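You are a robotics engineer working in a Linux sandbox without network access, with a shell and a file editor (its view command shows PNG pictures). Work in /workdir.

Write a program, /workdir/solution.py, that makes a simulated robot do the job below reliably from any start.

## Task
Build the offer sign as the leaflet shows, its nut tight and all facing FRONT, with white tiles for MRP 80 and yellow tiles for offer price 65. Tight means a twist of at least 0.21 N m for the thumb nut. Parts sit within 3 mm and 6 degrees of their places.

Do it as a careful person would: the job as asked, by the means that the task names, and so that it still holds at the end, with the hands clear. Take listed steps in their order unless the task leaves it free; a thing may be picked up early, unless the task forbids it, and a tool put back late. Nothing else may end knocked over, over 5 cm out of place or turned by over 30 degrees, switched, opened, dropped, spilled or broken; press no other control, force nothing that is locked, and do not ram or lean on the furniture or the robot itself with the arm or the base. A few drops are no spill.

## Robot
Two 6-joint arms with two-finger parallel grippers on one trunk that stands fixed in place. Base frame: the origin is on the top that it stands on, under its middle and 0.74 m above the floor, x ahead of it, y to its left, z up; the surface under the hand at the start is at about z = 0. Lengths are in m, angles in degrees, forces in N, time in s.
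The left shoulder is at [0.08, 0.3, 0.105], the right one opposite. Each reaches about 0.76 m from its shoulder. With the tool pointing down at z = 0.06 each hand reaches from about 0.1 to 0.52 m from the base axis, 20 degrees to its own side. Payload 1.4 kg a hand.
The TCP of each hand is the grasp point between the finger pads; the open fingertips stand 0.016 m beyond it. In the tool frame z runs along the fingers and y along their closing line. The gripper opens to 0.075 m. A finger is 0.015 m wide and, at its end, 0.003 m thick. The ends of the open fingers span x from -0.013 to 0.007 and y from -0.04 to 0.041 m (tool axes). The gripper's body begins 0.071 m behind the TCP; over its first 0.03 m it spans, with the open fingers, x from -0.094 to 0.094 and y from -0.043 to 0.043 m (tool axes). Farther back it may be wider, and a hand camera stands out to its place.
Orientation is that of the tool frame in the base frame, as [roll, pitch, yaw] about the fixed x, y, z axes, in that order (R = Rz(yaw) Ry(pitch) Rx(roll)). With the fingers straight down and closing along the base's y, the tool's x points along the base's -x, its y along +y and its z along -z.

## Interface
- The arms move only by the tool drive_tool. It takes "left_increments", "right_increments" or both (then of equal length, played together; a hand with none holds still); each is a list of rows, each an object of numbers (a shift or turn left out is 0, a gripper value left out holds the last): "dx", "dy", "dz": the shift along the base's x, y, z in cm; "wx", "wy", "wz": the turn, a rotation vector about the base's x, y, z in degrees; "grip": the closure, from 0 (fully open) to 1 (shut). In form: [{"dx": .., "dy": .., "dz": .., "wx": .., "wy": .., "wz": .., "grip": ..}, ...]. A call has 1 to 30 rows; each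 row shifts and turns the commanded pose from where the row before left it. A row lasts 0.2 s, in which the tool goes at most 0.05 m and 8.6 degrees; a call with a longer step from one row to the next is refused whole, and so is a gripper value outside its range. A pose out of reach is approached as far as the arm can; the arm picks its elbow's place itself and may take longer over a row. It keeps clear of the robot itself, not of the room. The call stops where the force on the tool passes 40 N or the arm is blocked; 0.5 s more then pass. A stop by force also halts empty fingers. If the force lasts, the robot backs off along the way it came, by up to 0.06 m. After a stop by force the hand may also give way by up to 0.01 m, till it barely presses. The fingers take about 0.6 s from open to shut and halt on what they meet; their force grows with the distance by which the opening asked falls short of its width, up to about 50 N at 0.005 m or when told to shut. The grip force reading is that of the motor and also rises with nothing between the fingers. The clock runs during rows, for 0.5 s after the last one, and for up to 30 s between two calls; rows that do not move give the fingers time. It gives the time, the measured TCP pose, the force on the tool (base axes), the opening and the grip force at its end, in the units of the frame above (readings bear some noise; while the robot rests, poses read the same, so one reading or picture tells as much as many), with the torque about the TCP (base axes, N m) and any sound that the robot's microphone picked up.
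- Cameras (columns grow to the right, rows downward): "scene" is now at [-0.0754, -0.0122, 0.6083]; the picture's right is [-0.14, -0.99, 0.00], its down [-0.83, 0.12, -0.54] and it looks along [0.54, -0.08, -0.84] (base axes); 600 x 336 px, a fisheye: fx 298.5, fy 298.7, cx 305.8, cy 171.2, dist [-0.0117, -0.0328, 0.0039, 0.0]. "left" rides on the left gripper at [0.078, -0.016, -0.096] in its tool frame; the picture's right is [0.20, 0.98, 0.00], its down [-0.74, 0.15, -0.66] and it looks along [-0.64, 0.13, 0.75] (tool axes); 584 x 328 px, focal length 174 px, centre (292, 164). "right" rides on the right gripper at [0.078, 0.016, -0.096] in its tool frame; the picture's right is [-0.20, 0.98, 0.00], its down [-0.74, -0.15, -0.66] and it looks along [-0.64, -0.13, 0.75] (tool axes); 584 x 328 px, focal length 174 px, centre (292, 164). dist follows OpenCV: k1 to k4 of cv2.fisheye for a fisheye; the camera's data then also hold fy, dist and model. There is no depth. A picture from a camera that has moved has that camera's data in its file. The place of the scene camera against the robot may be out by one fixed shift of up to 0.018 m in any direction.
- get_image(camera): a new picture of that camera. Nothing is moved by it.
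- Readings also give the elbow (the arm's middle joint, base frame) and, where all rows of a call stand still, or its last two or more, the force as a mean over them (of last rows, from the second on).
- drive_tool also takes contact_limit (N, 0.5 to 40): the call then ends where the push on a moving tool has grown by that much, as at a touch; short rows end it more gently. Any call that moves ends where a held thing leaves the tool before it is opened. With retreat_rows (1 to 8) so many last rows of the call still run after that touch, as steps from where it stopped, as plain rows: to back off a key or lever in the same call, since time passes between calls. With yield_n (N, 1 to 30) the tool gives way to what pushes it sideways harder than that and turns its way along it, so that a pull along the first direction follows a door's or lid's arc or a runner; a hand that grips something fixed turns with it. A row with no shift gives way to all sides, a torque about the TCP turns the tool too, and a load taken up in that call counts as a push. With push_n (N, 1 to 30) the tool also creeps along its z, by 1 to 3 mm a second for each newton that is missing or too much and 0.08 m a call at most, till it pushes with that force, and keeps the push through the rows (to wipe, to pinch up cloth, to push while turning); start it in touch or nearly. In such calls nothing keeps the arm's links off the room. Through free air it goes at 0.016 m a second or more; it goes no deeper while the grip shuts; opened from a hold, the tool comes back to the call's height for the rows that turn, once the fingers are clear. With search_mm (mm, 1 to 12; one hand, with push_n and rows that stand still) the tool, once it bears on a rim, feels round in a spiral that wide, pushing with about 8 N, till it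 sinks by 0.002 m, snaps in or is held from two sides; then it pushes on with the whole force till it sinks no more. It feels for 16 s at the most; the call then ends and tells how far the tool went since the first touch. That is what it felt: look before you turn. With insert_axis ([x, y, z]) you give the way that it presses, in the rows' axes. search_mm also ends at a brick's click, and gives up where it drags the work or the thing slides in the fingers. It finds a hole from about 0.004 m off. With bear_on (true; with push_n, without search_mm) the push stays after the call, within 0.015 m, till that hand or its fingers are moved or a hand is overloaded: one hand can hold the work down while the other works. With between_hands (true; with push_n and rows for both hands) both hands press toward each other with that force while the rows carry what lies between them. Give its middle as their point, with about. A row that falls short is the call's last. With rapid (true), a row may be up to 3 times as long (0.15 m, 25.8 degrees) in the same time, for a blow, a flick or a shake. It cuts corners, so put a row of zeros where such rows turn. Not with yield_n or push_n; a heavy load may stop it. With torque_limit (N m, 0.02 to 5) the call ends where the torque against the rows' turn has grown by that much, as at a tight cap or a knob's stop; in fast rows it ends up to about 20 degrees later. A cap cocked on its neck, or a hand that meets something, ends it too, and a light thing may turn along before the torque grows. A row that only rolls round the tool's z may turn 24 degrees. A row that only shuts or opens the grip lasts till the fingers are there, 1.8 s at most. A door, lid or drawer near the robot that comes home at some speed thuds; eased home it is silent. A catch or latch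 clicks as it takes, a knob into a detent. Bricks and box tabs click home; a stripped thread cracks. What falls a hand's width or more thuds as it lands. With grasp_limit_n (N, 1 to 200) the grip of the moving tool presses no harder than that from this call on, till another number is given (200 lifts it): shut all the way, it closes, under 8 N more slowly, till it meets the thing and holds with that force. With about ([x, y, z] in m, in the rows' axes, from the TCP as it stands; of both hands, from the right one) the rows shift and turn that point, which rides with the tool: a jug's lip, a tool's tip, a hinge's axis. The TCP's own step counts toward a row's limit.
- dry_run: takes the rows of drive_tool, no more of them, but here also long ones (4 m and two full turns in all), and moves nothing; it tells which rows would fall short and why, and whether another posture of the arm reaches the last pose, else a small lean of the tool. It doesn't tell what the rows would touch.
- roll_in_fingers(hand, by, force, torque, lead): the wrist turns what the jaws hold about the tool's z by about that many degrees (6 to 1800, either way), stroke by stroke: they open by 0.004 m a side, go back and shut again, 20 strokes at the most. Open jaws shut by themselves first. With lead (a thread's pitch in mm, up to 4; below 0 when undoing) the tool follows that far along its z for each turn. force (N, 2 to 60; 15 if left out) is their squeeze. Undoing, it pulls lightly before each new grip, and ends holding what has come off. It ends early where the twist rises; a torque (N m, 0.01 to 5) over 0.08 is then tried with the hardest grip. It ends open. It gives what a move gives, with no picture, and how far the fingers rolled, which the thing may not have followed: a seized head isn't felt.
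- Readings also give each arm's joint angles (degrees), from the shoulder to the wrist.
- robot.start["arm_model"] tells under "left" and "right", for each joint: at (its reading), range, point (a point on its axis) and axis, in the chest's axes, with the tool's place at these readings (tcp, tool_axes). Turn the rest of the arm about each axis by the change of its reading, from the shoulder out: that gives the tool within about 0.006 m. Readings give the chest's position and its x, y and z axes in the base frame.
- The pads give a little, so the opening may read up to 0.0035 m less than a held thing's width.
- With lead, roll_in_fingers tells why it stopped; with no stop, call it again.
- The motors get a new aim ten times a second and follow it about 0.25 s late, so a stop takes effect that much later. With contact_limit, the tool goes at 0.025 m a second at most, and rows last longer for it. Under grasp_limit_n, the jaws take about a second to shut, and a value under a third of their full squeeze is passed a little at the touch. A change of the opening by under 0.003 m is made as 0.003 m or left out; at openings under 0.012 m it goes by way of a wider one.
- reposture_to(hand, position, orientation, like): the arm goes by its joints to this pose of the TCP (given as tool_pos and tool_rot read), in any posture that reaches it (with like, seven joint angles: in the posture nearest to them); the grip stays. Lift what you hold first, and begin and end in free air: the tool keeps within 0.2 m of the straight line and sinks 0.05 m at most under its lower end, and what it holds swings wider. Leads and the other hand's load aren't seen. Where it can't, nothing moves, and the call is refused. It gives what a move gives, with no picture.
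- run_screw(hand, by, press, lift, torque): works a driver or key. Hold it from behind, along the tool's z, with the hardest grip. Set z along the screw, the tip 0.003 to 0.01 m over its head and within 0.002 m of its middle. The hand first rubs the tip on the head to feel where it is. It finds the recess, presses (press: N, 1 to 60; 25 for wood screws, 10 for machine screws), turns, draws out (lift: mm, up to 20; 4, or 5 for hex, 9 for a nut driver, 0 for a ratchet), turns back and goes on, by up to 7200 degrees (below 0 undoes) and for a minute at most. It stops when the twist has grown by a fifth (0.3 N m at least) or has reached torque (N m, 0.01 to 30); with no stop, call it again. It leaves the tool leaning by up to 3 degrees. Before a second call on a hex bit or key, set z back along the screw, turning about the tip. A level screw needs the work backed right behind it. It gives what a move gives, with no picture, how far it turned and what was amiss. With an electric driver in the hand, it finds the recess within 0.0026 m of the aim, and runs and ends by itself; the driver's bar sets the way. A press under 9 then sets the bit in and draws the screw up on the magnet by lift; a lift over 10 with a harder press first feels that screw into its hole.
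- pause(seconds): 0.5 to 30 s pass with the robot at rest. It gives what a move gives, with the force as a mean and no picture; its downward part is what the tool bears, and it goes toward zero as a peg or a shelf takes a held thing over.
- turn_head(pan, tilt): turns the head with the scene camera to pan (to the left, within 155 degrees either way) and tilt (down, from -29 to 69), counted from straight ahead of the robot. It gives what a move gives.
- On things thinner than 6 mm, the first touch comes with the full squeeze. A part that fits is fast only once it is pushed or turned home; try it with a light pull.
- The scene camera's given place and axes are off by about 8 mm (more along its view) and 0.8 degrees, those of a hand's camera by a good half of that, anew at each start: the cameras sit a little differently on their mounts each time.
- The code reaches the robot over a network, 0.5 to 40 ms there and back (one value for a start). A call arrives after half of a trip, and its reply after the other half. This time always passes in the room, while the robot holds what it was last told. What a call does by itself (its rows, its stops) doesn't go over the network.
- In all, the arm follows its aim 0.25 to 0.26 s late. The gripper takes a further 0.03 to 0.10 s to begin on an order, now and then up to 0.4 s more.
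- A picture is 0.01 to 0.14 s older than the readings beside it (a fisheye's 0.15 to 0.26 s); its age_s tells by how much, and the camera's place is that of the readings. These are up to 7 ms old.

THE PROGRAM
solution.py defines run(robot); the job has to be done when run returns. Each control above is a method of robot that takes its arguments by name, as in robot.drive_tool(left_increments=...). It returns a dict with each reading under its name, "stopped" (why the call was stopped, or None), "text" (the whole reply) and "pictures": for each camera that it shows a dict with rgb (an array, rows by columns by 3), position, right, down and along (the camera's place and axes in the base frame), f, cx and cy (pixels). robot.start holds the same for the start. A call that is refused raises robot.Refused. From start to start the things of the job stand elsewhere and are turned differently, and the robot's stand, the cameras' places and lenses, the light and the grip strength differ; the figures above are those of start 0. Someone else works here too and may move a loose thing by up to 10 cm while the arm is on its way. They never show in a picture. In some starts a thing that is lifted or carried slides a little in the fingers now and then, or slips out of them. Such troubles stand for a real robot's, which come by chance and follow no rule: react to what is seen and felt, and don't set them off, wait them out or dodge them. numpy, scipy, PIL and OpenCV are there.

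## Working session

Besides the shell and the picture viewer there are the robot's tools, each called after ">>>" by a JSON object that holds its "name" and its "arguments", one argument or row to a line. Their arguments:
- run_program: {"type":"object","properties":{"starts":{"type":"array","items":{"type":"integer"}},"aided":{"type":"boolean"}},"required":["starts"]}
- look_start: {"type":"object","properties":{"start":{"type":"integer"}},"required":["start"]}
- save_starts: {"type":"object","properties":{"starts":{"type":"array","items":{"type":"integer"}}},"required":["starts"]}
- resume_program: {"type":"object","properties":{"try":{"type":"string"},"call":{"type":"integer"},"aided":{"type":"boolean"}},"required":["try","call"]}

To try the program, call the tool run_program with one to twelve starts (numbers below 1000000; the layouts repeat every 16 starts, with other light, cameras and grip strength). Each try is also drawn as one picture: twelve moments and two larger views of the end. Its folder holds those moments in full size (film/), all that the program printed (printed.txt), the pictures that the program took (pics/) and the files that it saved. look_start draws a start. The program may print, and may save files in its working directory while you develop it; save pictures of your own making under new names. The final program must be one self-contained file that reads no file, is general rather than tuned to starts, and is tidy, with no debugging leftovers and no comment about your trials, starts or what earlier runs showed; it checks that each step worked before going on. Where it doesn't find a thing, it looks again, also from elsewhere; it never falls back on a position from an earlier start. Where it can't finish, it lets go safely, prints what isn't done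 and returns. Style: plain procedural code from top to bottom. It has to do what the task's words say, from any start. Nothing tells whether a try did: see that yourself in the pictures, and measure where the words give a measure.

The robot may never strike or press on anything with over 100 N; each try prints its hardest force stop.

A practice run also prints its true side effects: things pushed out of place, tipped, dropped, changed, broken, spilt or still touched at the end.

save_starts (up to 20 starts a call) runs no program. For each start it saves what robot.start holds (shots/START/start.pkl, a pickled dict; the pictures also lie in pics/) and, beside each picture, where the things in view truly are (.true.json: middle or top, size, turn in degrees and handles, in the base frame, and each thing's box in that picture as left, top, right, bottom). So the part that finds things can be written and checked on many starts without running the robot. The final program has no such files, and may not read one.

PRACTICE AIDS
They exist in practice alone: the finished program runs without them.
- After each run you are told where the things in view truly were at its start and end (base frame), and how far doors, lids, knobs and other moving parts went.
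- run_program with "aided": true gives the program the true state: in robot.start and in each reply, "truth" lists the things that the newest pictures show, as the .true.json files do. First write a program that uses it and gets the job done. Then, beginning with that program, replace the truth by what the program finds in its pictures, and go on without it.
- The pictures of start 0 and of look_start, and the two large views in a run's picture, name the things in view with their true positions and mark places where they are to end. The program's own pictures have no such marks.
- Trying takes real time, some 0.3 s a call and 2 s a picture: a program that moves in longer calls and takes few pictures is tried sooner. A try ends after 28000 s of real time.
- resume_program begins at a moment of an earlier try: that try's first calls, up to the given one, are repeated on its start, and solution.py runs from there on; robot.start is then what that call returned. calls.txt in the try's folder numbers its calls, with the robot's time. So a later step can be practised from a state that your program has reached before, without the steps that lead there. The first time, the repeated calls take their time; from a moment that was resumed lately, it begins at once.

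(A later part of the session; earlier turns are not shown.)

View /workdir/v/a.png

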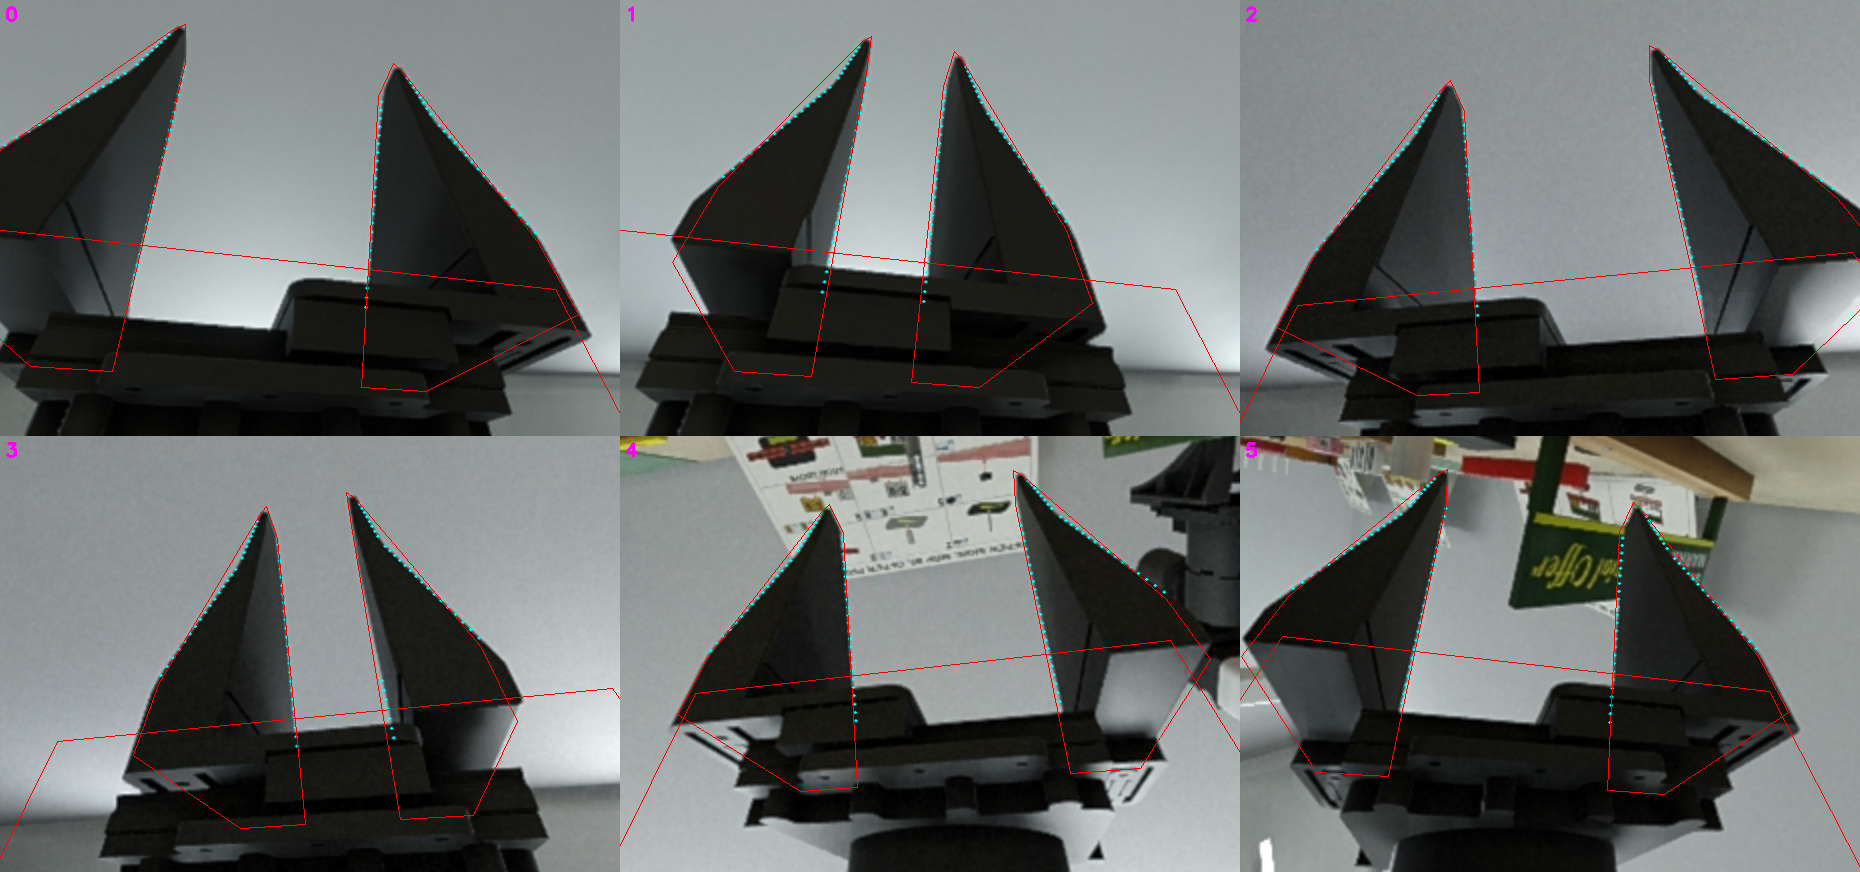

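```bash
cd /workdir; ls; ls src dev runs; wc -l src/*.py dev/*.py; cat src/a_math.py src/b_arm.py
```

```text
dev
pics
runs
shots
solution.py
src
start0
v
dev:
B12.pkl
B8.pkl
B8b.pkl
L8.pkl
ba.py
c1.py
c2.py
c3.py
c4.py
cal.py
f1.py
f2.py
f3.py
f4.py
geo.py
kin.py
kin0.py
mont.py
mot0.py
mounts.pkl

runs:
002_start1
003_start3
004_start0
005_start8
006_start12

src:
a_math.py
b_arm.py
c_parts.py
d_hand.py
e_pic.py
   76 src/a_math.py
  100 src/b_arm.py
  119 src/c_parts.py
   30 src/d_hand.py
  135 src/e_pic.py
   37 dev/ba.py
   16 dev/c1.py
   21 dev/c2.py
   13 dev/c3.py
   25 dev/c4.py
   47 dev/cal.py
   23 dev/f1.py
   24 dev/f2.py
   17 dev/f3.py
   40 dev/f4.py
  170 dev/geo.py
   44 dev/kin.py
   25 dev/kin0.py
   12 dev/mont.py
   29 dev/mot0.py
 1003 total
"""Builds the offer sign: foot, column, price rail, thumb nut, four tiles and the header board.

One filter holds the arms' errors, the cameras' mounts and the poses of all parts, and is fed by
fitting edge models of the parts to each picture. Moves are planned against that estimate.
Lengths are in metres and angles in radians; a pose is a 4 x 4 matrix.
"""
from types import SimpleNamespace

import cv2
import numpy as np
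from scipy.spatial.transform import Rotation

DEG = np.pi / 180
MM = 0.001
X, Y, Z = np.eye(3)


class Unfinished(Exception):
    """A step of the job could not be done."""


# ---------------------------------------------------------------- poses

def turn(axis, angle):
    """Pose that turns about base axis 0, 1 or 2; an array of angles gives an array of poses."""
    angle = np.asarray(angle, float)
    i, j = (axis + 1) % 3, (axis + 2) % 3
    pose = np.tile(np.eye(4), angle.shape + (1, 1))
    pose[..., i, i] = pose[..., j, j] = np.cos(angle)
    pose[..., j, i] = np.sin(angle)
    pose[..., i, j] = -np.sin(angle)
    return pose


def shift(x, y, z):
    pose = np.tile(np.eye(4), np.broadcast(x, y, z).shape + (1, 1))
    pose[..., 0, 3], pose[..., 1, 3], pose[..., 2, 3] = x, y, z
    return pose


def inverse(pose):
    return np.linalg.inv(pose)


def apply(pose, points):
    return np.asarray(points) @ np.swapaxes(pose[..., :3, :3], -1, -2) + (
        pose[..., None, :3, 3] if np.ndim(points) > 1 else pose[..., :3, 3])


def from_twist(twist):
    pose = shift(*twist[:3])
    pose[:3, :3] = Rotation.from_rotvec(twist[3:]).as_matrix()
    return pose


def to_twist(pose):
    return np.r_[pose[:3, 3], Rotation.from_matrix(pose[:3, :3]).as_rotvec()]


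def adjoint(pose):
    """Takes a twist given in the pose's own frame into its parent's frame."""
    rotation = pose[:3, :3]
    return np.block([[rotation, np.cross(pose[:3, 3], rotation.T).T], [np.zeros((3, 3)), rotation]])


def yaw_of(pose):
    return np.arctan2(pose[..., 1, 0], pose[..., 0, 0])


def wrap(angle):
    return (angle + np.pi) % (2 * np.pi) - np.pi


def ramp(value, zero, one):
    return np.clip((value - zero) / (one - zero), 0, 1)

from a_math import *
# ---------------------------------------------------------------- arms
# Joints of both arms: azimuth, shoulder, elbow, wrist pitch, wrist lean, roll.

HANDS = ("left", "right")
SIDE = {"left": 1, "right": -1}
OTHER = {"left": "right", "right": "left"}
BASE = {hand: shift(0.06, 0.3 * SIDE[hand], 0.105) for hand in HANDS}
SHOULDER, UPPER_ARM, FOREARM, WRIST = 0.02, 0.264, (0.245, 0.06), 0.074
DOWN = np.diag([-1.0, 1.0, -1.0, 1.0])
TOOL = DOWN @ shift(0.044, 0, 0.1663)
JOINT_LOW = np.array([-120, -50, 12, -80, -70, -117]) * DEG
JOINT_HIGH = np.array([120, 100, 150, 87.3, 70, 117]) * DEG
STICTION = np.array([0.35, 0.75, 0.75, 0.95, 0.7, 0.6]) * DEG

# An arm's errors: base twist, joint offsets, flex under its weight, backlash, play left by the last move.
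ARM_SPREAD = np.r_[[3 * MM] * 3, [0.7 * DEG] * 3, np.array([1, 1, 1, 3, 3, 3]) * DEG,
                   np.array([0, 1, 1.5, 4, 4, 3]) * DEG, [0.15 * DEG] * 6, [0.1 * DEG] * 6]
ARM_MEAN = np.r_[np.zeros(12), np.array([0, 0.6, 0.9, 2, 2, 1]) * DEG, [0.1 * DEG] * 6, np.zeros(6)]
OFFSET, FLEX, LASH, PLAY = (slice(k, k + 6) for k in (6, 12, 18, 24))


def links(hand, q):
    """Poses of upper arm, forearm, wrist, hand and tool for one row or many rows of joint angles."""
    q = np.moveaxis(q, -1, 0)
    upper = BASE[hand] @ turn(2, q[0]) @ shift(SHOULDER, 0, 0) @ turn(1, q[1])
    fore = upper @ shift(0, 0, UPPER_ARM) @ turn(1, q[2] - np.pi / 2)
    wrist = fore @ shift(FOREARM[0], 0, FOREARM[1]) @ turn(1, q[3] - np.pi / 2)
    stem = wrist @ shift(0, 0, -WRIST) @ turn(0, -q[4])
    return upper, fore, wrist, stem, stem @ turn(2, -q[5]) @ TOOL


def forward(hand, q):
    return links(hand, q)[-1]


def backward(hand, pose):
    """Joint angles for one or many tool poses; NaN where the arm is too short."""
    stem = inverse(BASE[hand]) @ pose @ inverse(TOOL)
    x, y, z = np.moveaxis(stem[..., :3, 3], -1, 0)
    azimuth = np.arctan2(y, x)
    axes = turn(2, -azimuth) @ stem
    pitch = np.arctan2(axes[..., 0, 2], axes[..., 2, 2])
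    out, up = np.hypot(x, y) - SHOULDER + WRIST * np.sin(pitch), z + WRIST * np.cos(pitch)
    length = np.hypot(*FOREARM)
    cosine = (out ** 2 + up ** 2 - UPPER_ARM ** 2 - length ** 2) / (2 * UPPER_ARM * length)
    bend = np.arccos(np.where(np.abs(cosine) < 1, cosine, np.nan))
    shoulder = np.arctan2(out, up) - np.arctan2(length * np.sin(bend), UPPER_ARM + length * np.cos(bend))
    elbow = bend + np.arctan2(FOREARM[1], FOREARM[0])
    return np.stack([azimuth, shoulder, elbow, pitch + np.pi - shoulder - elbow,
                     np.arcsin(np.clip(axes[..., 1, 2], -1, 1)), np.arctan2(-axes[..., 1, 0], axes[..., 1, 1])], -1)


def joint_room(q):
    """Least distance of any joint from its end, negative beyond it."""
    return np.nan_to_num(np.minimum(q - JOINT_LOW, JOINT_HIGH - q).min(-1), nan=-1.0)


def weight_levers(hand, q):
    """Lever arms with which the arm's weight loads each joint."""
    upper, fore, wrist, stem, tool = links(hand, q)
    middle = apply(tool, [-0.03, 0, -0.12])
    levers = [np.zeros(middle.shape[:-1])]
    for link, axis, sign in ((upper, 1, 1), (fore, 1, 1), (wrist, 1, 1), (stem, 0, -1), (stem, 2, -1)):
        levers.append(sign * np.cross(link[..., :3, axis], middle - link[..., :3, 3])[..., 2] * -1)
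    forearm = 0.125 * np.cos(q[..., 1] + q[..., 2] - 104 * DEG)
    levers[1] = levers[1] + forearm + 0.16 * np.sin(q[..., 1])
    levers[2] = levers[2] + forearm
    return np.stack(levers, -1)


def base_error(hand, errors):
    return BASE[hand] @ from_twist(errors[:6]) @ inverse(BASE[hand])


def joint_errors(hand, arm, q):
    errors = arm.errors
    return errors[OFFSET] + errors[FLEX] * weight_levers(hand, q) - errors[LASH] * arm.slack + errors[PLAY]


def true_pose(s, hand, q):
    """Where the tool truly is when the motors read q."""
    arm = s.arms[hand]
    return base_error(hand, arm.errors) @ forward(hand, q + joint_errors(hand, arm, q))


def motor_angles(s, hand, pose):
    """What the motors read when the tool truly is at the pose."""
    arm = s.arms[hand]
    q = backward(hand, inverse(base_error(hand, arm.errors)) @ pose)
    return q - joint_errors(hand, arm, q)


def joint_twists(hand, q):
    """Twist of the tool, in its own frame, for a turn of each joint."""
    upper, fore, wrist, stem, tool = links(hand, q)
    to_tool = inverse(tool)
    joints = ((BASE[hand], 5, 1), (upper, 4, 1), (fore, 4, 1), (wrist, 4, 1), (stem, 3, -1), (stem, 5, -1))
    return np.stack([sign * adjoint(to_tool @ link)[:, axis] for link, axis, sign in joints], 1)
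```

```bash
cd /workdir; cat src/c_parts.py src/d_hand.py src/e_pic.py
```

```text
from b_arm import *
# ---------------------------------------------------------------- parts
# Each part stands on z = 0 of its own frame and faces -y. A row of edges holds a point, its
# tangent, the normals of the faces to its left and right, and their materials.

RED, YELLOW, GREEN, WOOD, DARK, PALE, HOLE, METAL = range(8)
FOOT_TOP, ROD_TOP = 0.016, 0.136
COLUMN_HEIGHT, RAIL_HEIGHT, NUT_HEIGHT, TILE_HEIGHT, HEADER_HEIGHT = 0.07, 0.034, 0.016, 0.062, 0.13
SLOT_X, LEG_X = (-0.094, -0.052, 0.052, 0.094), 0.126
RACK_FLOOR, RACK_TOP, STAND_TOP = 0.006, 0.022, 0.028
RACK_PLACES = [(x, y) for y in (-0.035, 0.035) for x in (-0.05, 0, 0.05)]


def line(start, end, left, right, materials, count):
    start, end = np.array(start, float), np.array(end, float)
    tangent = (end - start) / np.linalg.norm(end - start)
    return [np.r_[start + (end - start) * t, tangent, left, right, materials]
            for t in np.linspace(0, 1, count + 2)[1:-1]]


def rectangle(x, y, width, depth):
    return np.array([[-1, -1], [1, -1], [1, 1], [-1, 1]]) * [width / 2, depth / 2] + [x, y]


def outline(corners, z, normal, materials, counts, printed=False):
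    edges = []
    for k, (a, b) in enumerate(zip(corners, np.roll(corners, -1, 0))):
        side = normal if printed else np.cross(np.r_[b - a, 0] / np.linalg.norm(b - a), normal)
        edges += line(np.r_[a, z], np.r_[b, z], normal, side, materials, counts[k % 2])
    return edges


def block(x, width, depth, low, high, material, counts, top=True, bottom=True):
    corners, both = rectangle(x, 0, width, depth), (material, material)
    edges = outline(corners, high, Z, both, counts) if top else []
    edges += outline(corners[::-1], low, -Z, both, counts) if bottom else []
    for corner, left, right in zip(corners, (-X, -Y, X, Y), (-Y, X, Y, -X)):
        edges += line(np.r_[corner, low], np.r_[corner, high], left, right, both, counts[2])
    return edges


def ring(centre, radius, normal, outward, materials, count, start=0.0, sweep=2 * np.pi):
    spokes = [np.array([np.cos(a), np.sin(a), 0]) for a in start + (np.arange(count) + 0.5) / count * sweep]
    return [np.r_[centre + radius * u, np.cross(normal, outward * u), normal, outward * u, materials] for u in spokes]


def box(x, width, depth, low, high):
    return [x - width / 2, -depth / 2, low, x + width / 2, depth / 2, high]


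def model(edges, boxes=(), rods=(), creases=True):
    """Rods are upright cylinders on the part's axis: radius, bottom, top, material, samples."""
    return SimpleNamespace(edges=np.array(edges), boxes=np.reshape(boxes, (-1, 6)), rods=rods, creases=creases)


def foot_model():
    x, y, radius, dark = 0.0614, 0.0364, 0.0182, (DARK, DARK)
    edges = outline(rectangle(0, -0.038, 0.09, 0.02), FOOT_TOP, Z, (YELLOW, DARK), (14, 6), printed=True)
    for normal, z in ((Z, 0.0155), (-Z, 0.0026)):
        for k, corner in enumerate(((x, y), (-x, y), (-x, -y), (x, -y))):
            edges += ring(np.r_[corner, z], radius, normal, 1, dark, 4, k * np.pi / 2, np.pi / 2)
        for out, half, far, count in ((X, y, x, 10), (-X, y, x, 10), (Y, x, y, 16), (-Y, x, y, 16)):
            along, middle = np.cross(normal, out) * half, out * (far + radius) + z * Z
            edges += line(middle - along, middle + along, normal, out, dark, count)
    boxes = [box(0, 0.134, 0.109, 0.003, 0.0155), box(0, 0.159, 0.084, 0.003, 0.0155)]
    return model(edges, boxes, [(0.004, FOOT_TOP, ROD_TOP, METAL, 16)], creases=False)


def rail_model():
    edges = block(0, 0.276, 0.028, 0, RAIL_HEIGHT, RED, (40, 5, 5))
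    for x in SLOT_X:
        edges += outline(rectangle(x, 0, 0.0375, 0.0135)[::-1], RAIL_HEIGHT, Z, (RED, HOLE), (6, 3))
    for x in (-LEG_X, LEG_X):
        edges += outline(rectangle(x, 0, 0.0135, 0.0135)[::-1], RAIL_HEIGHT, Z, (RED, HOLE), (3, 3))
    edges += ring(RAIL_HEIGHT * Z, 0.0047, Z, -1, (RED, HOLE), 10)
    return model(edges, box(0, 0.276, 0.028, 0, RAIL_HEIGHT))


def header_model():
    low, stripe = 0.071, 0.0767
    edges = block(0, 0.2605, 0.012, stripe, HEADER_HEIGHT, GREEN, (40, 2, 9), bottom=False)
    for side in (-1, 1):
        face, along = side * 0.006 * Y, side * X
        edges += line(face - 0.13 * along + stripe * Z, face + 0.13 * along + stripe * Z,
                      side * Y, side * Y, (YELLOW, GREEN), 30)
        edges += line(face + 0.118 * along + low * Z, face - 0.118 * along + low * Z,
                      side * Y, -Z, (YELLOW, GREEN), 30)
        edges += block(side * LEG_X, 0.012, 0.012, 0, low, GREEN, (3, 3, 12), top=False)
    legs = [box(side * LEG_X, 0.012, 0.012, 0, low) for side in (-1, 1)]
    return model(edges, [box(0, 0.2605, 0.012, low, HEADER_HEIGHT)] + legs)


def column_model():
    top = COLUMN_HEIGHT * Z
    edges = ring(top, 0.013, Z, 1, (PALE, METAL), 24) + ring(top, 0.0045, Z, -1, (PALE, HOLE), 14)
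    edges += ring(0 * Z, 0.013, -Z, 1, (METAL, METAL), 20)
    return model(edges, rods=[(0.013, 0, COLUMN_HEIGHT, METAL, 14)])


def nut_model():
    top = NUT_HEIGHT * Z
    edges = ring(top, 0.0157, Z, 1, (DARK, DARK), 24) + ring(top, 0.0041, Z, -1, (DARK, HOLE), 10)
    edges += ring(0.004 * Z, 0.0157, -Z, 1, (DARK, DARK), 24)
    return model(edges, rods=[(0.0157, 0.004, NUT_HEIGHT, DARK, 3)])


def block_model(width, depth, height, material, counts):
    return model(block(0, width, depth, 0, height, material, counts), box(0, width, depth, 0, height))


MODELS = {
    "foot": foot_model(), "rail": rail_model(), "header": header_model(),
    "column": column_model(), "nut": nut_model(),
    "white": block_model(0.036, 0.012, TILE_HEIGHT, PALE, (7, 3, 12)),
    "yellow": block_model(0.036, 0.012, TILE_HEIGHT, YELLOW, (7, 3, 12)),
    "rack": block_model(0.165, 0.115, RACK_TOP, WOOD, (20, 14, 4)),
    "stand": block_model(0.3, 0.04, STAND_TOP, WOOD, (30, 6, 4)),
}

from c_parts import *
# ---------------------------------------------------------------- the hands' own shape

OPEN = 0.075
# A finger's corners with its pad on y = 0: the outer edge from the tip, the pad's near and far edge.
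FINGER_OUTER = np.array([[7, 2.5, 11], [7, 5.5, -9], [7, 21.5, -51], [7, 22, -66]]) * MM
FINGER_NEAR = np.array([[7, 0.3, 11], [6, 4.2, -54]]) * MM
FINGER_FAR = np.array([[-5, 0, 14], [-47, 0, -47]]) * MM
FINGER_HULL = np.vstack([FINGER_OUTER, np.array(
    [[7, 0, 16], [-9, 0, 16], [-9, 3, 16], [7, 0, -66], [-62, 0, -66], [-62, 22, -66]]) * MM])
BODY_HULL = np.array([[x, y, z] for x in (-94, 12) for y in (-52, 52) for z in (-64, -110)]) * MM


def finger_model(side):
    """Edges of the finger on that side of the tool's y."""
    flip, dark, edges = np.array([1, side, 1]), (DARK, DARK), []
    for a, b, left, right, count in ((FINGER_OUTER[1], FINGER_OUTER[0], X, Y + 0.2 * Z, 8),
                                     (FINGER_OUTER[2], FINGER_OUTER[1], X, Y + 0.4 * Z, 16),
                                     (FINGER_FAR[0], FINGER_FAR[1], -Y, Z - X, 24)):
        start, end = (a, b)[::side]
        edges += line(start * flip, end * flip, left * flip, right * flip, dark, count)
    return model(edges, creases=False)


def camera_mount(hand):
    axes = [[0.204 * SIDE[hand], -0.7384, -0.6428], [0.979, 0.1543 * SIDE[hand], 0.1335 * SIDE[hand]], [0, -0.6565, 0.7543]]
    mount = shift(0.0783, -0.0162 * SIDE[hand], -0.0962)
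    mount[:3, :3] = Rotation.from_matrix(axes).as_matrix()
    return mount

from d_hand import *
# ---------------------------------------------------------------- pictures

EDGE_BIAS = 0.2  # pixels by which blur moves an edge toward its darker side


def project(pic, points):
    """Pixels of points given in the camera's frame."""
    x, y, z = np.moveaxis(points, -1, 0)
    if pic.dist is None:
        scale = 1 / np.maximum(z, MM)
    else:
        radius = np.hypot(x, y) + 1e-12
        angle = np.arctan2(radius, z)
        scale = angle * np.polyval(pic.dist, angle ** 2) / radius
    return np.stack([x * scale, y * scale], -1) * pic.focal + pic.centre


def sight_lines(pic, pixels):
    """Directions, in the camera's frame, in which the pixels look."""
    flat = (pixels - pic.centre) / pic.focal
    if pic.dist is None:
        return np.concatenate([flat, np.ones_like(flat[..., :1])], -1)
    angle = radius = np.linalg.norm(flat, axis=-1, keepdims=True) + 1e-12
    for _ in range(8):
        angle = radius / np.polyval(pic.dist, angle ** 2)
    return np.concatenate([flat * np.sin(angle) / radius, np.cos(angle)], -1)


def sample(image, pixels):
    pixels = pixels.astype(np.float32)
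    return cv2.remap(image, pixels[..., 0], pixels[..., 1], cv2.INTER_LINEAR, borderMode=cv2.BORDER_REPLICATE)


def in_frame(pic, points, margin=3):
    pixels = project(pic, points)
    return (points[..., 2] > 0.02) & (pixels > margin).all(-1) & (pixels < pic.size - 1 - margin).all(-1)


def table_colour(pic, eye):
    """Colour of the bare table top, or None where too little of it shows."""
    rows, columns = np.mgrid[2:pic.size[1]:5, 2:pic.size[0]:5]
    lines = sight_lines(pic, np.stack([columns, rows], -1)) @ eye[:3, :3].T
    spots = eye[:3, 3] - lines * eye[2, 3] / np.minimum(lines[..., 2:], -0.001)
    colours = pic.rgb[rows, columns]
    bright = colours.max(-1)
    bare = (np.abs(spots[..., :2] - [0.26, 0]) < [0.26, 0.42]).all(-1) & (bright > 80) & (colours.min(-1) > 0.68 * bright)
    return np.median(colours[bare], 0) if bare.sum() > 150 else None


def material_maps(colours):
    """Likeness to each material of colours that are given relative to the table top's."""
    r, g, b = np.moveaxis(colours, -1, 0)
    top = colours.max(-1)
    r_g, g_b, r_b = (r - g) / (top + 0.06), (g - b) / (top + 0.06), (r - b) / (top + 0.06)
    maps = np.ones(top.shape + (8,), np.float32)
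    maps[..., RED] = ramp(r_g, 0.22, 0.42) * ramp(g_b, 0.17, 0.08)
    maps[..., YELLOW] = ramp(np.minimum(r_b, g_b), 0.35, 0.55) * ramp(r_g, 0.2, 0.1) * ramp(top, 0.25, 0.4)
    maps[..., GREEN] = ramp(np.minimum(-r_g, g_b), 0.08, 0.22) * ramp(top, 0.85, 0.6)
    maps[..., WOOD] = ramp(r_b, 0.12, 0.25) * ramp(r_g, 0.05, 0.12) * ramp(r_g, 0.45, 0.35) * ramp(g_b, 0.03, 0.08)
    maps[..., DARK] = ramp(top, 0.72, 0.48) * ramp(np.maximum(r_b, g_b), 0.2, 0.08)
    maps[..., PALE] = ramp(np.maximum(r_b, g_b), 0.02, -0.08) * ramp(top, 0.45, 0.7)
    return maps


def facing_edges(part, eye):
    """The part's edges that face an eye in its frame: point, tangent, material on the left and on the right.

    The right material is -1 on the part's outline, where something else lies behind the edge.
    """
    edges = part.edges
    view = eye - edges[:, :3]
    view /= np.linalg.norm(view, axis=1, keepdims=True)
    left, right = (edges[:, 6:9] * view).sum(1), (edges[:, 9:12] * view).sum(1)
    left_seen, right_seen, rim = left > 0.02, right > 0.02, edges[:, 13] == HOLE
    crease = (np.minimum(left, right) > 0.1) & (part.creases | (edges[:, 12] != edges[:, 13]))
    keep = np.where(rim, left > 0.15, (left_seen != right_seen) | crease)
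    rows = [np.c_[edges[:, :3], edges[:, 3:6] * np.where(left_seen, 1, -1)[:, None],
                  np.where(left_seen, edges[:, 12], edges[:, 13]), np.where(crease | rim, edges[:, 13], -1)][keep]]
    distance = np.hypot(eye[0], eye[1])
    for radius, low, high, material, count in part.rods:
        for side in (-1, 1) if distance > 1.2 * radius else ():
            angle = np.arctan2(eye[1], eye[0]) + side * np.arccos(radius / distance)
            rows += [[radius * np.cos(angle), radius * np.sin(angle), z, 0, 0, side, material, -1]
                     for z in np.linspace(low, high, count + 2)[1:-1]]
    return np.vstack(rows)


def hides(part, eye, points, grow):
    """Which of the points the part hides from the eye, all in the part's frame."""
    lines = points - eye
    lines[np.abs(lines) < 1e-9] = 1e-9
    spans = []
    for solid in part.boxes:
        a, b = (solid[:3] - grow - eye) / lines, (solid[3:] + grow - eye) / lines
        spans.append((np.minimum(a, b).max(1), np.maximum(a, b).min(1)))
    for radius, low, high, _, _ in part.rods:
        flat = (lines[:, :2] ** 2).sum(1)
        middle = -(lines[:, :2] @ eye[:2]) / flat
        half = np.sqrt(np.maximum(middle ** 2 - (eye[:2] @ eye[:2] - (radius + grow) ** 2) / flat, 0))
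        a, b = (low - grow - eye[2]) / lines[:, 2], (high + grow - eye[2]) / lines[:, 2]
        spans.append((np.maximum(middle - half, np.minimum(a, b)), np.minimum(middle + half, np.maximum(a, b))))
    hidden = np.zeros(len(points), bool)
    for enter, leave in spans:
        hidden |= (enter < leave) & (enter < 1) & (leave > 0)
    return hidden


def find_edges(pic, edges, spread):
    """Looks along each edge sample's normal for the step that suits its materials: offset and trust."""
    reach = int(5 * max(0.8, spread.max())) + 5
    steps = np.arange(-reach, reach + 1) * 0.5
    at = edges.pixel[:, None] + steps[:, None] * edges.normal[:, None]
    along = edges.normal[:, None, ::-1] * [1, -1]
    colours = sum(sample(pic.rgb, at + k * along) for k in (-1, 0, 1)) / 3
    maps = np.concatenate([sample(pic.maps[..., :4], at), sample(pic.maps[..., 4:], at)], -1)
    each = np.arange(len(at))
    left, right = maps[each, :, edges.left], maps[each, :, edges.right]
    change = colours[:, 6:-4] - colours[:, 4:-6]
    strength = np.linalg.norm(change, axis=2)
    beyond = np.select(
        [edges.right[:, None] == HOLE, edges.right[:, None] >= 0, edges.left[:, None] == METAL],
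        [change[..., 0] < 0, np.maximum(right[:, 9:-1], right[:, 8:-2]), 1.0],
        1 - 0.85 * np.minimum(left[:, 9:-1], left[:, 8:-2]))
    trust = np.maximum(left[:, 1:-9], left[:, 2:-8]) * beyond * strength / (strength + 14)
    trust[:, 1:-1] *= (strength[:, 1:-1] >= strength[:, :-2]) & (strength[:, 1:-1] > strength[:, 2:])
    trust[:, [0, -1]] = 0
    strongest = cv2.dilate(strength, np.ones((1, 9), np.uint8)) + 1e-6
    rank = trust * (strength / strongest) ** 2 * np.exp(-0.5 * (steps[5:-5] / spread[:, None]) ** 2)
    best = np.clip(rank.argmax(1), 1, rank.shape[1] - 2)
    a, b, c = (strength[each, best + k] for k in (-1, 0, 1))
    offset = steps[5:-5][best] + 0.25 * np.clip((a - c) / np.minimum(a - 2 * b + c, -1e-6), -1, 1)
    offset += EDGE_BIAS * np.sign(change[each, best].sum(1))
    return offset, trust[each, best] * (rank[each, best] > 0.01)
```

```bash
cd /workdir; cat dev/mot0.py; cat solution.py | tail -60; cat dev/mont.py
```

```text
import pickle
DB=np.radians([0.4,0.8,0.8,1.0,0.7,0.6])
LO=np.radians([-140,-86,6,-86,-80,-116]); HI=np.radians([140,116,172,86.5,80,116])
class S: pass
def init(robot):
    S.robot=robot; S.r=robot.start; S.qc={h:ik(h,read_T(S.r,h)) for h in SIDE}; S.log=[]
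def meas(h): return ik(h,read_T(S.r,h))
def send(h,qs,grip=None,step=5.0,**k):
    rows=[]
    for q in qs:
        n=max(1,int(np.ceil(np.abs(np.degrees(q-S.qc[h])).max()/step)))
        while True:
            Ts=[fk(h,S.qc[h]+(q-S.qc[h])*i/n) for i in range(n+1)]
            rr=[row(A,B) for A,B in zip(Ts,Ts[1:])]
            if max(np.linalg.norm([x['dx'],x['dy'],x['dz']]) for x in rr)<4.5 and max(np.linalg.norm([x['wx'],x['wy'],x['wz']]) for x in rr)<8: break
            n+=1
        rows+=rr; S.qc[h]=q.copy()
    rows+=[{}]
    if grip is not None:
        for x in rows: x['grip']=grip
    for i in range(0,len(rows),30):
        S.r=S.robot.drive_tool(**{h+'_increments':rows[i:i+30]},**k)
        if S.r['stopped'] or 'reach' in S.r['text']: print(S.r['text'])
def goq(h,q,**k):
    d=q-meas(h); send(h,[np.clip(q+DB*np.sign(d),LO-0.02,HI+0.02)],**k)
def snap(h,tag):
    g=S.robot.get_image(camera=h)
    S.log.append(dict(tag=tag,cam=h,pic=g['pictures'][h],truth=g.get('truth'),r={k:v for k,v in S.r.items() if k not in('pictures','truth')},qc={a:b.copy() for a,b in S.qc.items()}))
def dump(): pickle.dump(S.log,open('log.pkl','wb'))
    for j in range(6):
        d=np.zeros(6); d[j]=1e-5; U=fk(h,q+d)
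        J[:3,j]=(U[:3,3]-T[:3,3])/1e-5; J[3:,j]=Rot.from_matrix(U[:3,:3]@T[:3,:3].T).as_rotvec()/1e-5
    return J
import pickle
DB=np.radians([0.4,0.8,0.8,1.0,0.7,0.6])
LO=np.radians([-140,-86,6,-86,-80,-116]); HI=np.radians([140,116,172,86.5,80,116])
class S: pass
def init(robot):
    S.robot=robot; S.r=robot.start; S.qc={h:ik(h,read_T(S.r,h)) for h in SIDE}; S.log=[]
def meas(h): return ik(h,read_T(S.r,h))
def send(h,qs,grip=None,step=5.0,**k):
    rows=[]
    for q in qs:
        n=max(1,int(np.ceil(np.abs(np.degrees(q-S.qc[h])).max()/step)))
        while True:
            Ts=[fk(h,S.qc[h]+(q-S.qc[h])*i/n) for i in range(n+1)]
            rr=[row(A,B) for A,B in zip(Ts,Ts[1:])]
            if max(np.linalg.norm([x['dx'],x['dy'],x['dz']]) for x in rr)<4.5 and max(np.linalg.norm([x['wx'],x['wy'],x['wz']]) for x in rr)<8: break
            n+=1
        rows+=rr; S.qc[h]=q.copy()
    rows+=[{}]
    if grip is not None:
        for x in rows: x['grip']=grip
    for i in range(0,len(rows),30):
        S.r=S.robot.drive_tool(**{h+'_increments':rows[i:i+30]},**k)
        if S.r['stopped'] or 'reach' in S.r['text']: print(S.r['text'])
def goq(h,q,**k):
    d=q-meas(h); send(h,[np.clip(q+DB*np.sign(d),LO-0.02,HI+0.02)],**k)
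def snap(h,tag):
    g=S.robot.get_image(camera=h)
    S.log.append(dict(tag=tag,cam=h,pic=g['pictures'][h],truth=g.get('truth'),r={k:v for k,v in S.r.items() if k not in('pictures','truth')},qc={a:b.copy() for a,b in S.qc.items()}))
def dump(): pickle.dump(S.log,open('log.pkl','wb'))
def tool(p,head,pitch,roll=0): return tf(rz(np.radians(head))@ry(-np.radians(pitch))@rz(np.radians(roll))@DOWN,p)
def okq(q): return q is not None and (q>LO).all() and (q<HI).all()
def run(robot):
    init(robot); rng=np.random.default_rng(2)
    for h in SIDE: goq(h,np.radians([0,5,70,65,0,0]))
    for h in SIDE: goq(h,np.radians([30*SIDE[h],-10,80,65,0,0]))
    robot.turn_head(pan=0,tilt=60); snap('scene','scene')
    for h in SIDE:
        n=0
        while n<14:
            T=tool([rng.uniform(0.2,0.42),rng.uniform(-0.1,0.25)*SIDE[h],rng.uniform(0.18,0.24)],rng.uniform(-150,150),rng.uniform(-35,35),rng.uniform(-60,60)); q=ik(h,T)
            if not okq(q) or abs(q[4])>0.7 or q[1]<-0.4: continue
            c=T[:3,3]+T[:3,:3]@[0.078,0,-0.096]; a=T[:3,:3]@[-0.35,0,0.93]; p=c-a*c[2]/a[2]
            if a[2]>-0.5 or not(0.2<p[0]<0.45 and -0.25<p[1]<0.2): continue
            q0=meas(h)
            if min(fk(h,q0+(q-q0)*t)[2,3] for t in np.linspace(0,1,9))<0.175: continue
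            goq(h,q,grip=[0,0.6,0.85,1,0.3,0,0.55][n%7]); send(h,[S.qc[h]]); snap(h,'cal'); n+=1
        send(h,[np.radians([-20*SIDE[h],0,70,60,0,0])],grip=0)
        goq(h,np.radians([30*SIDE[h],-10,80,65,0,0]))
    for h in SIDE:
        goq(h,np.radians([0,-10,85,15,0,0]))
        for g in (0,0.3,0.6,0.85,1): send(h,[S.qc[h]]*3,grip=g); snap(h,'wall')
        send(h,[S.qc[h]]*3,grip=0)
    q=ik('right',tool([0.33,-0.07,0.33],75,50)); print(np.degrees(q)); goq('right',q)
    for roll in(0,90,-90,45):
        q=ik('left',tool([0.44,0.10,0.33],-10,88,roll)); print(np.degrees(q)); goq('left',q); snap('right','other')
    dump()
import cv2,numpy as np
def mont(ims,path,cols=3,scale=1.0,labels=None):
    out=[]
    for i,im in enumerate(ims):
        im=np.ascontiguousarray(im)
        if scale!=1: im=cv2.resize(im,None,fx=scale,fy=scale,interpolation=cv2.INTER_CUBIC)
        else: im=im.copy()
        cv2.putText(im,str(labels[i] if labels else i),(5,20),0,0.6,(255,0,255),2); out.append(im)
    H=max(o.shape[0] for o in out); W=max(o.shape[1] for o in out)
    out=[np.pad(o,((0,H-o.shape[0]),(0,W-o.shape[1]),(0,0))) for o in out]
    while len(out)%cols: out.append(np.zeros_like(out[0]))
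    cv2.imwrite(path,np.vstack([np.hstack(out[i:i+cols]) for i in range(0,len(out),cols)])[:,:,::-1])
```

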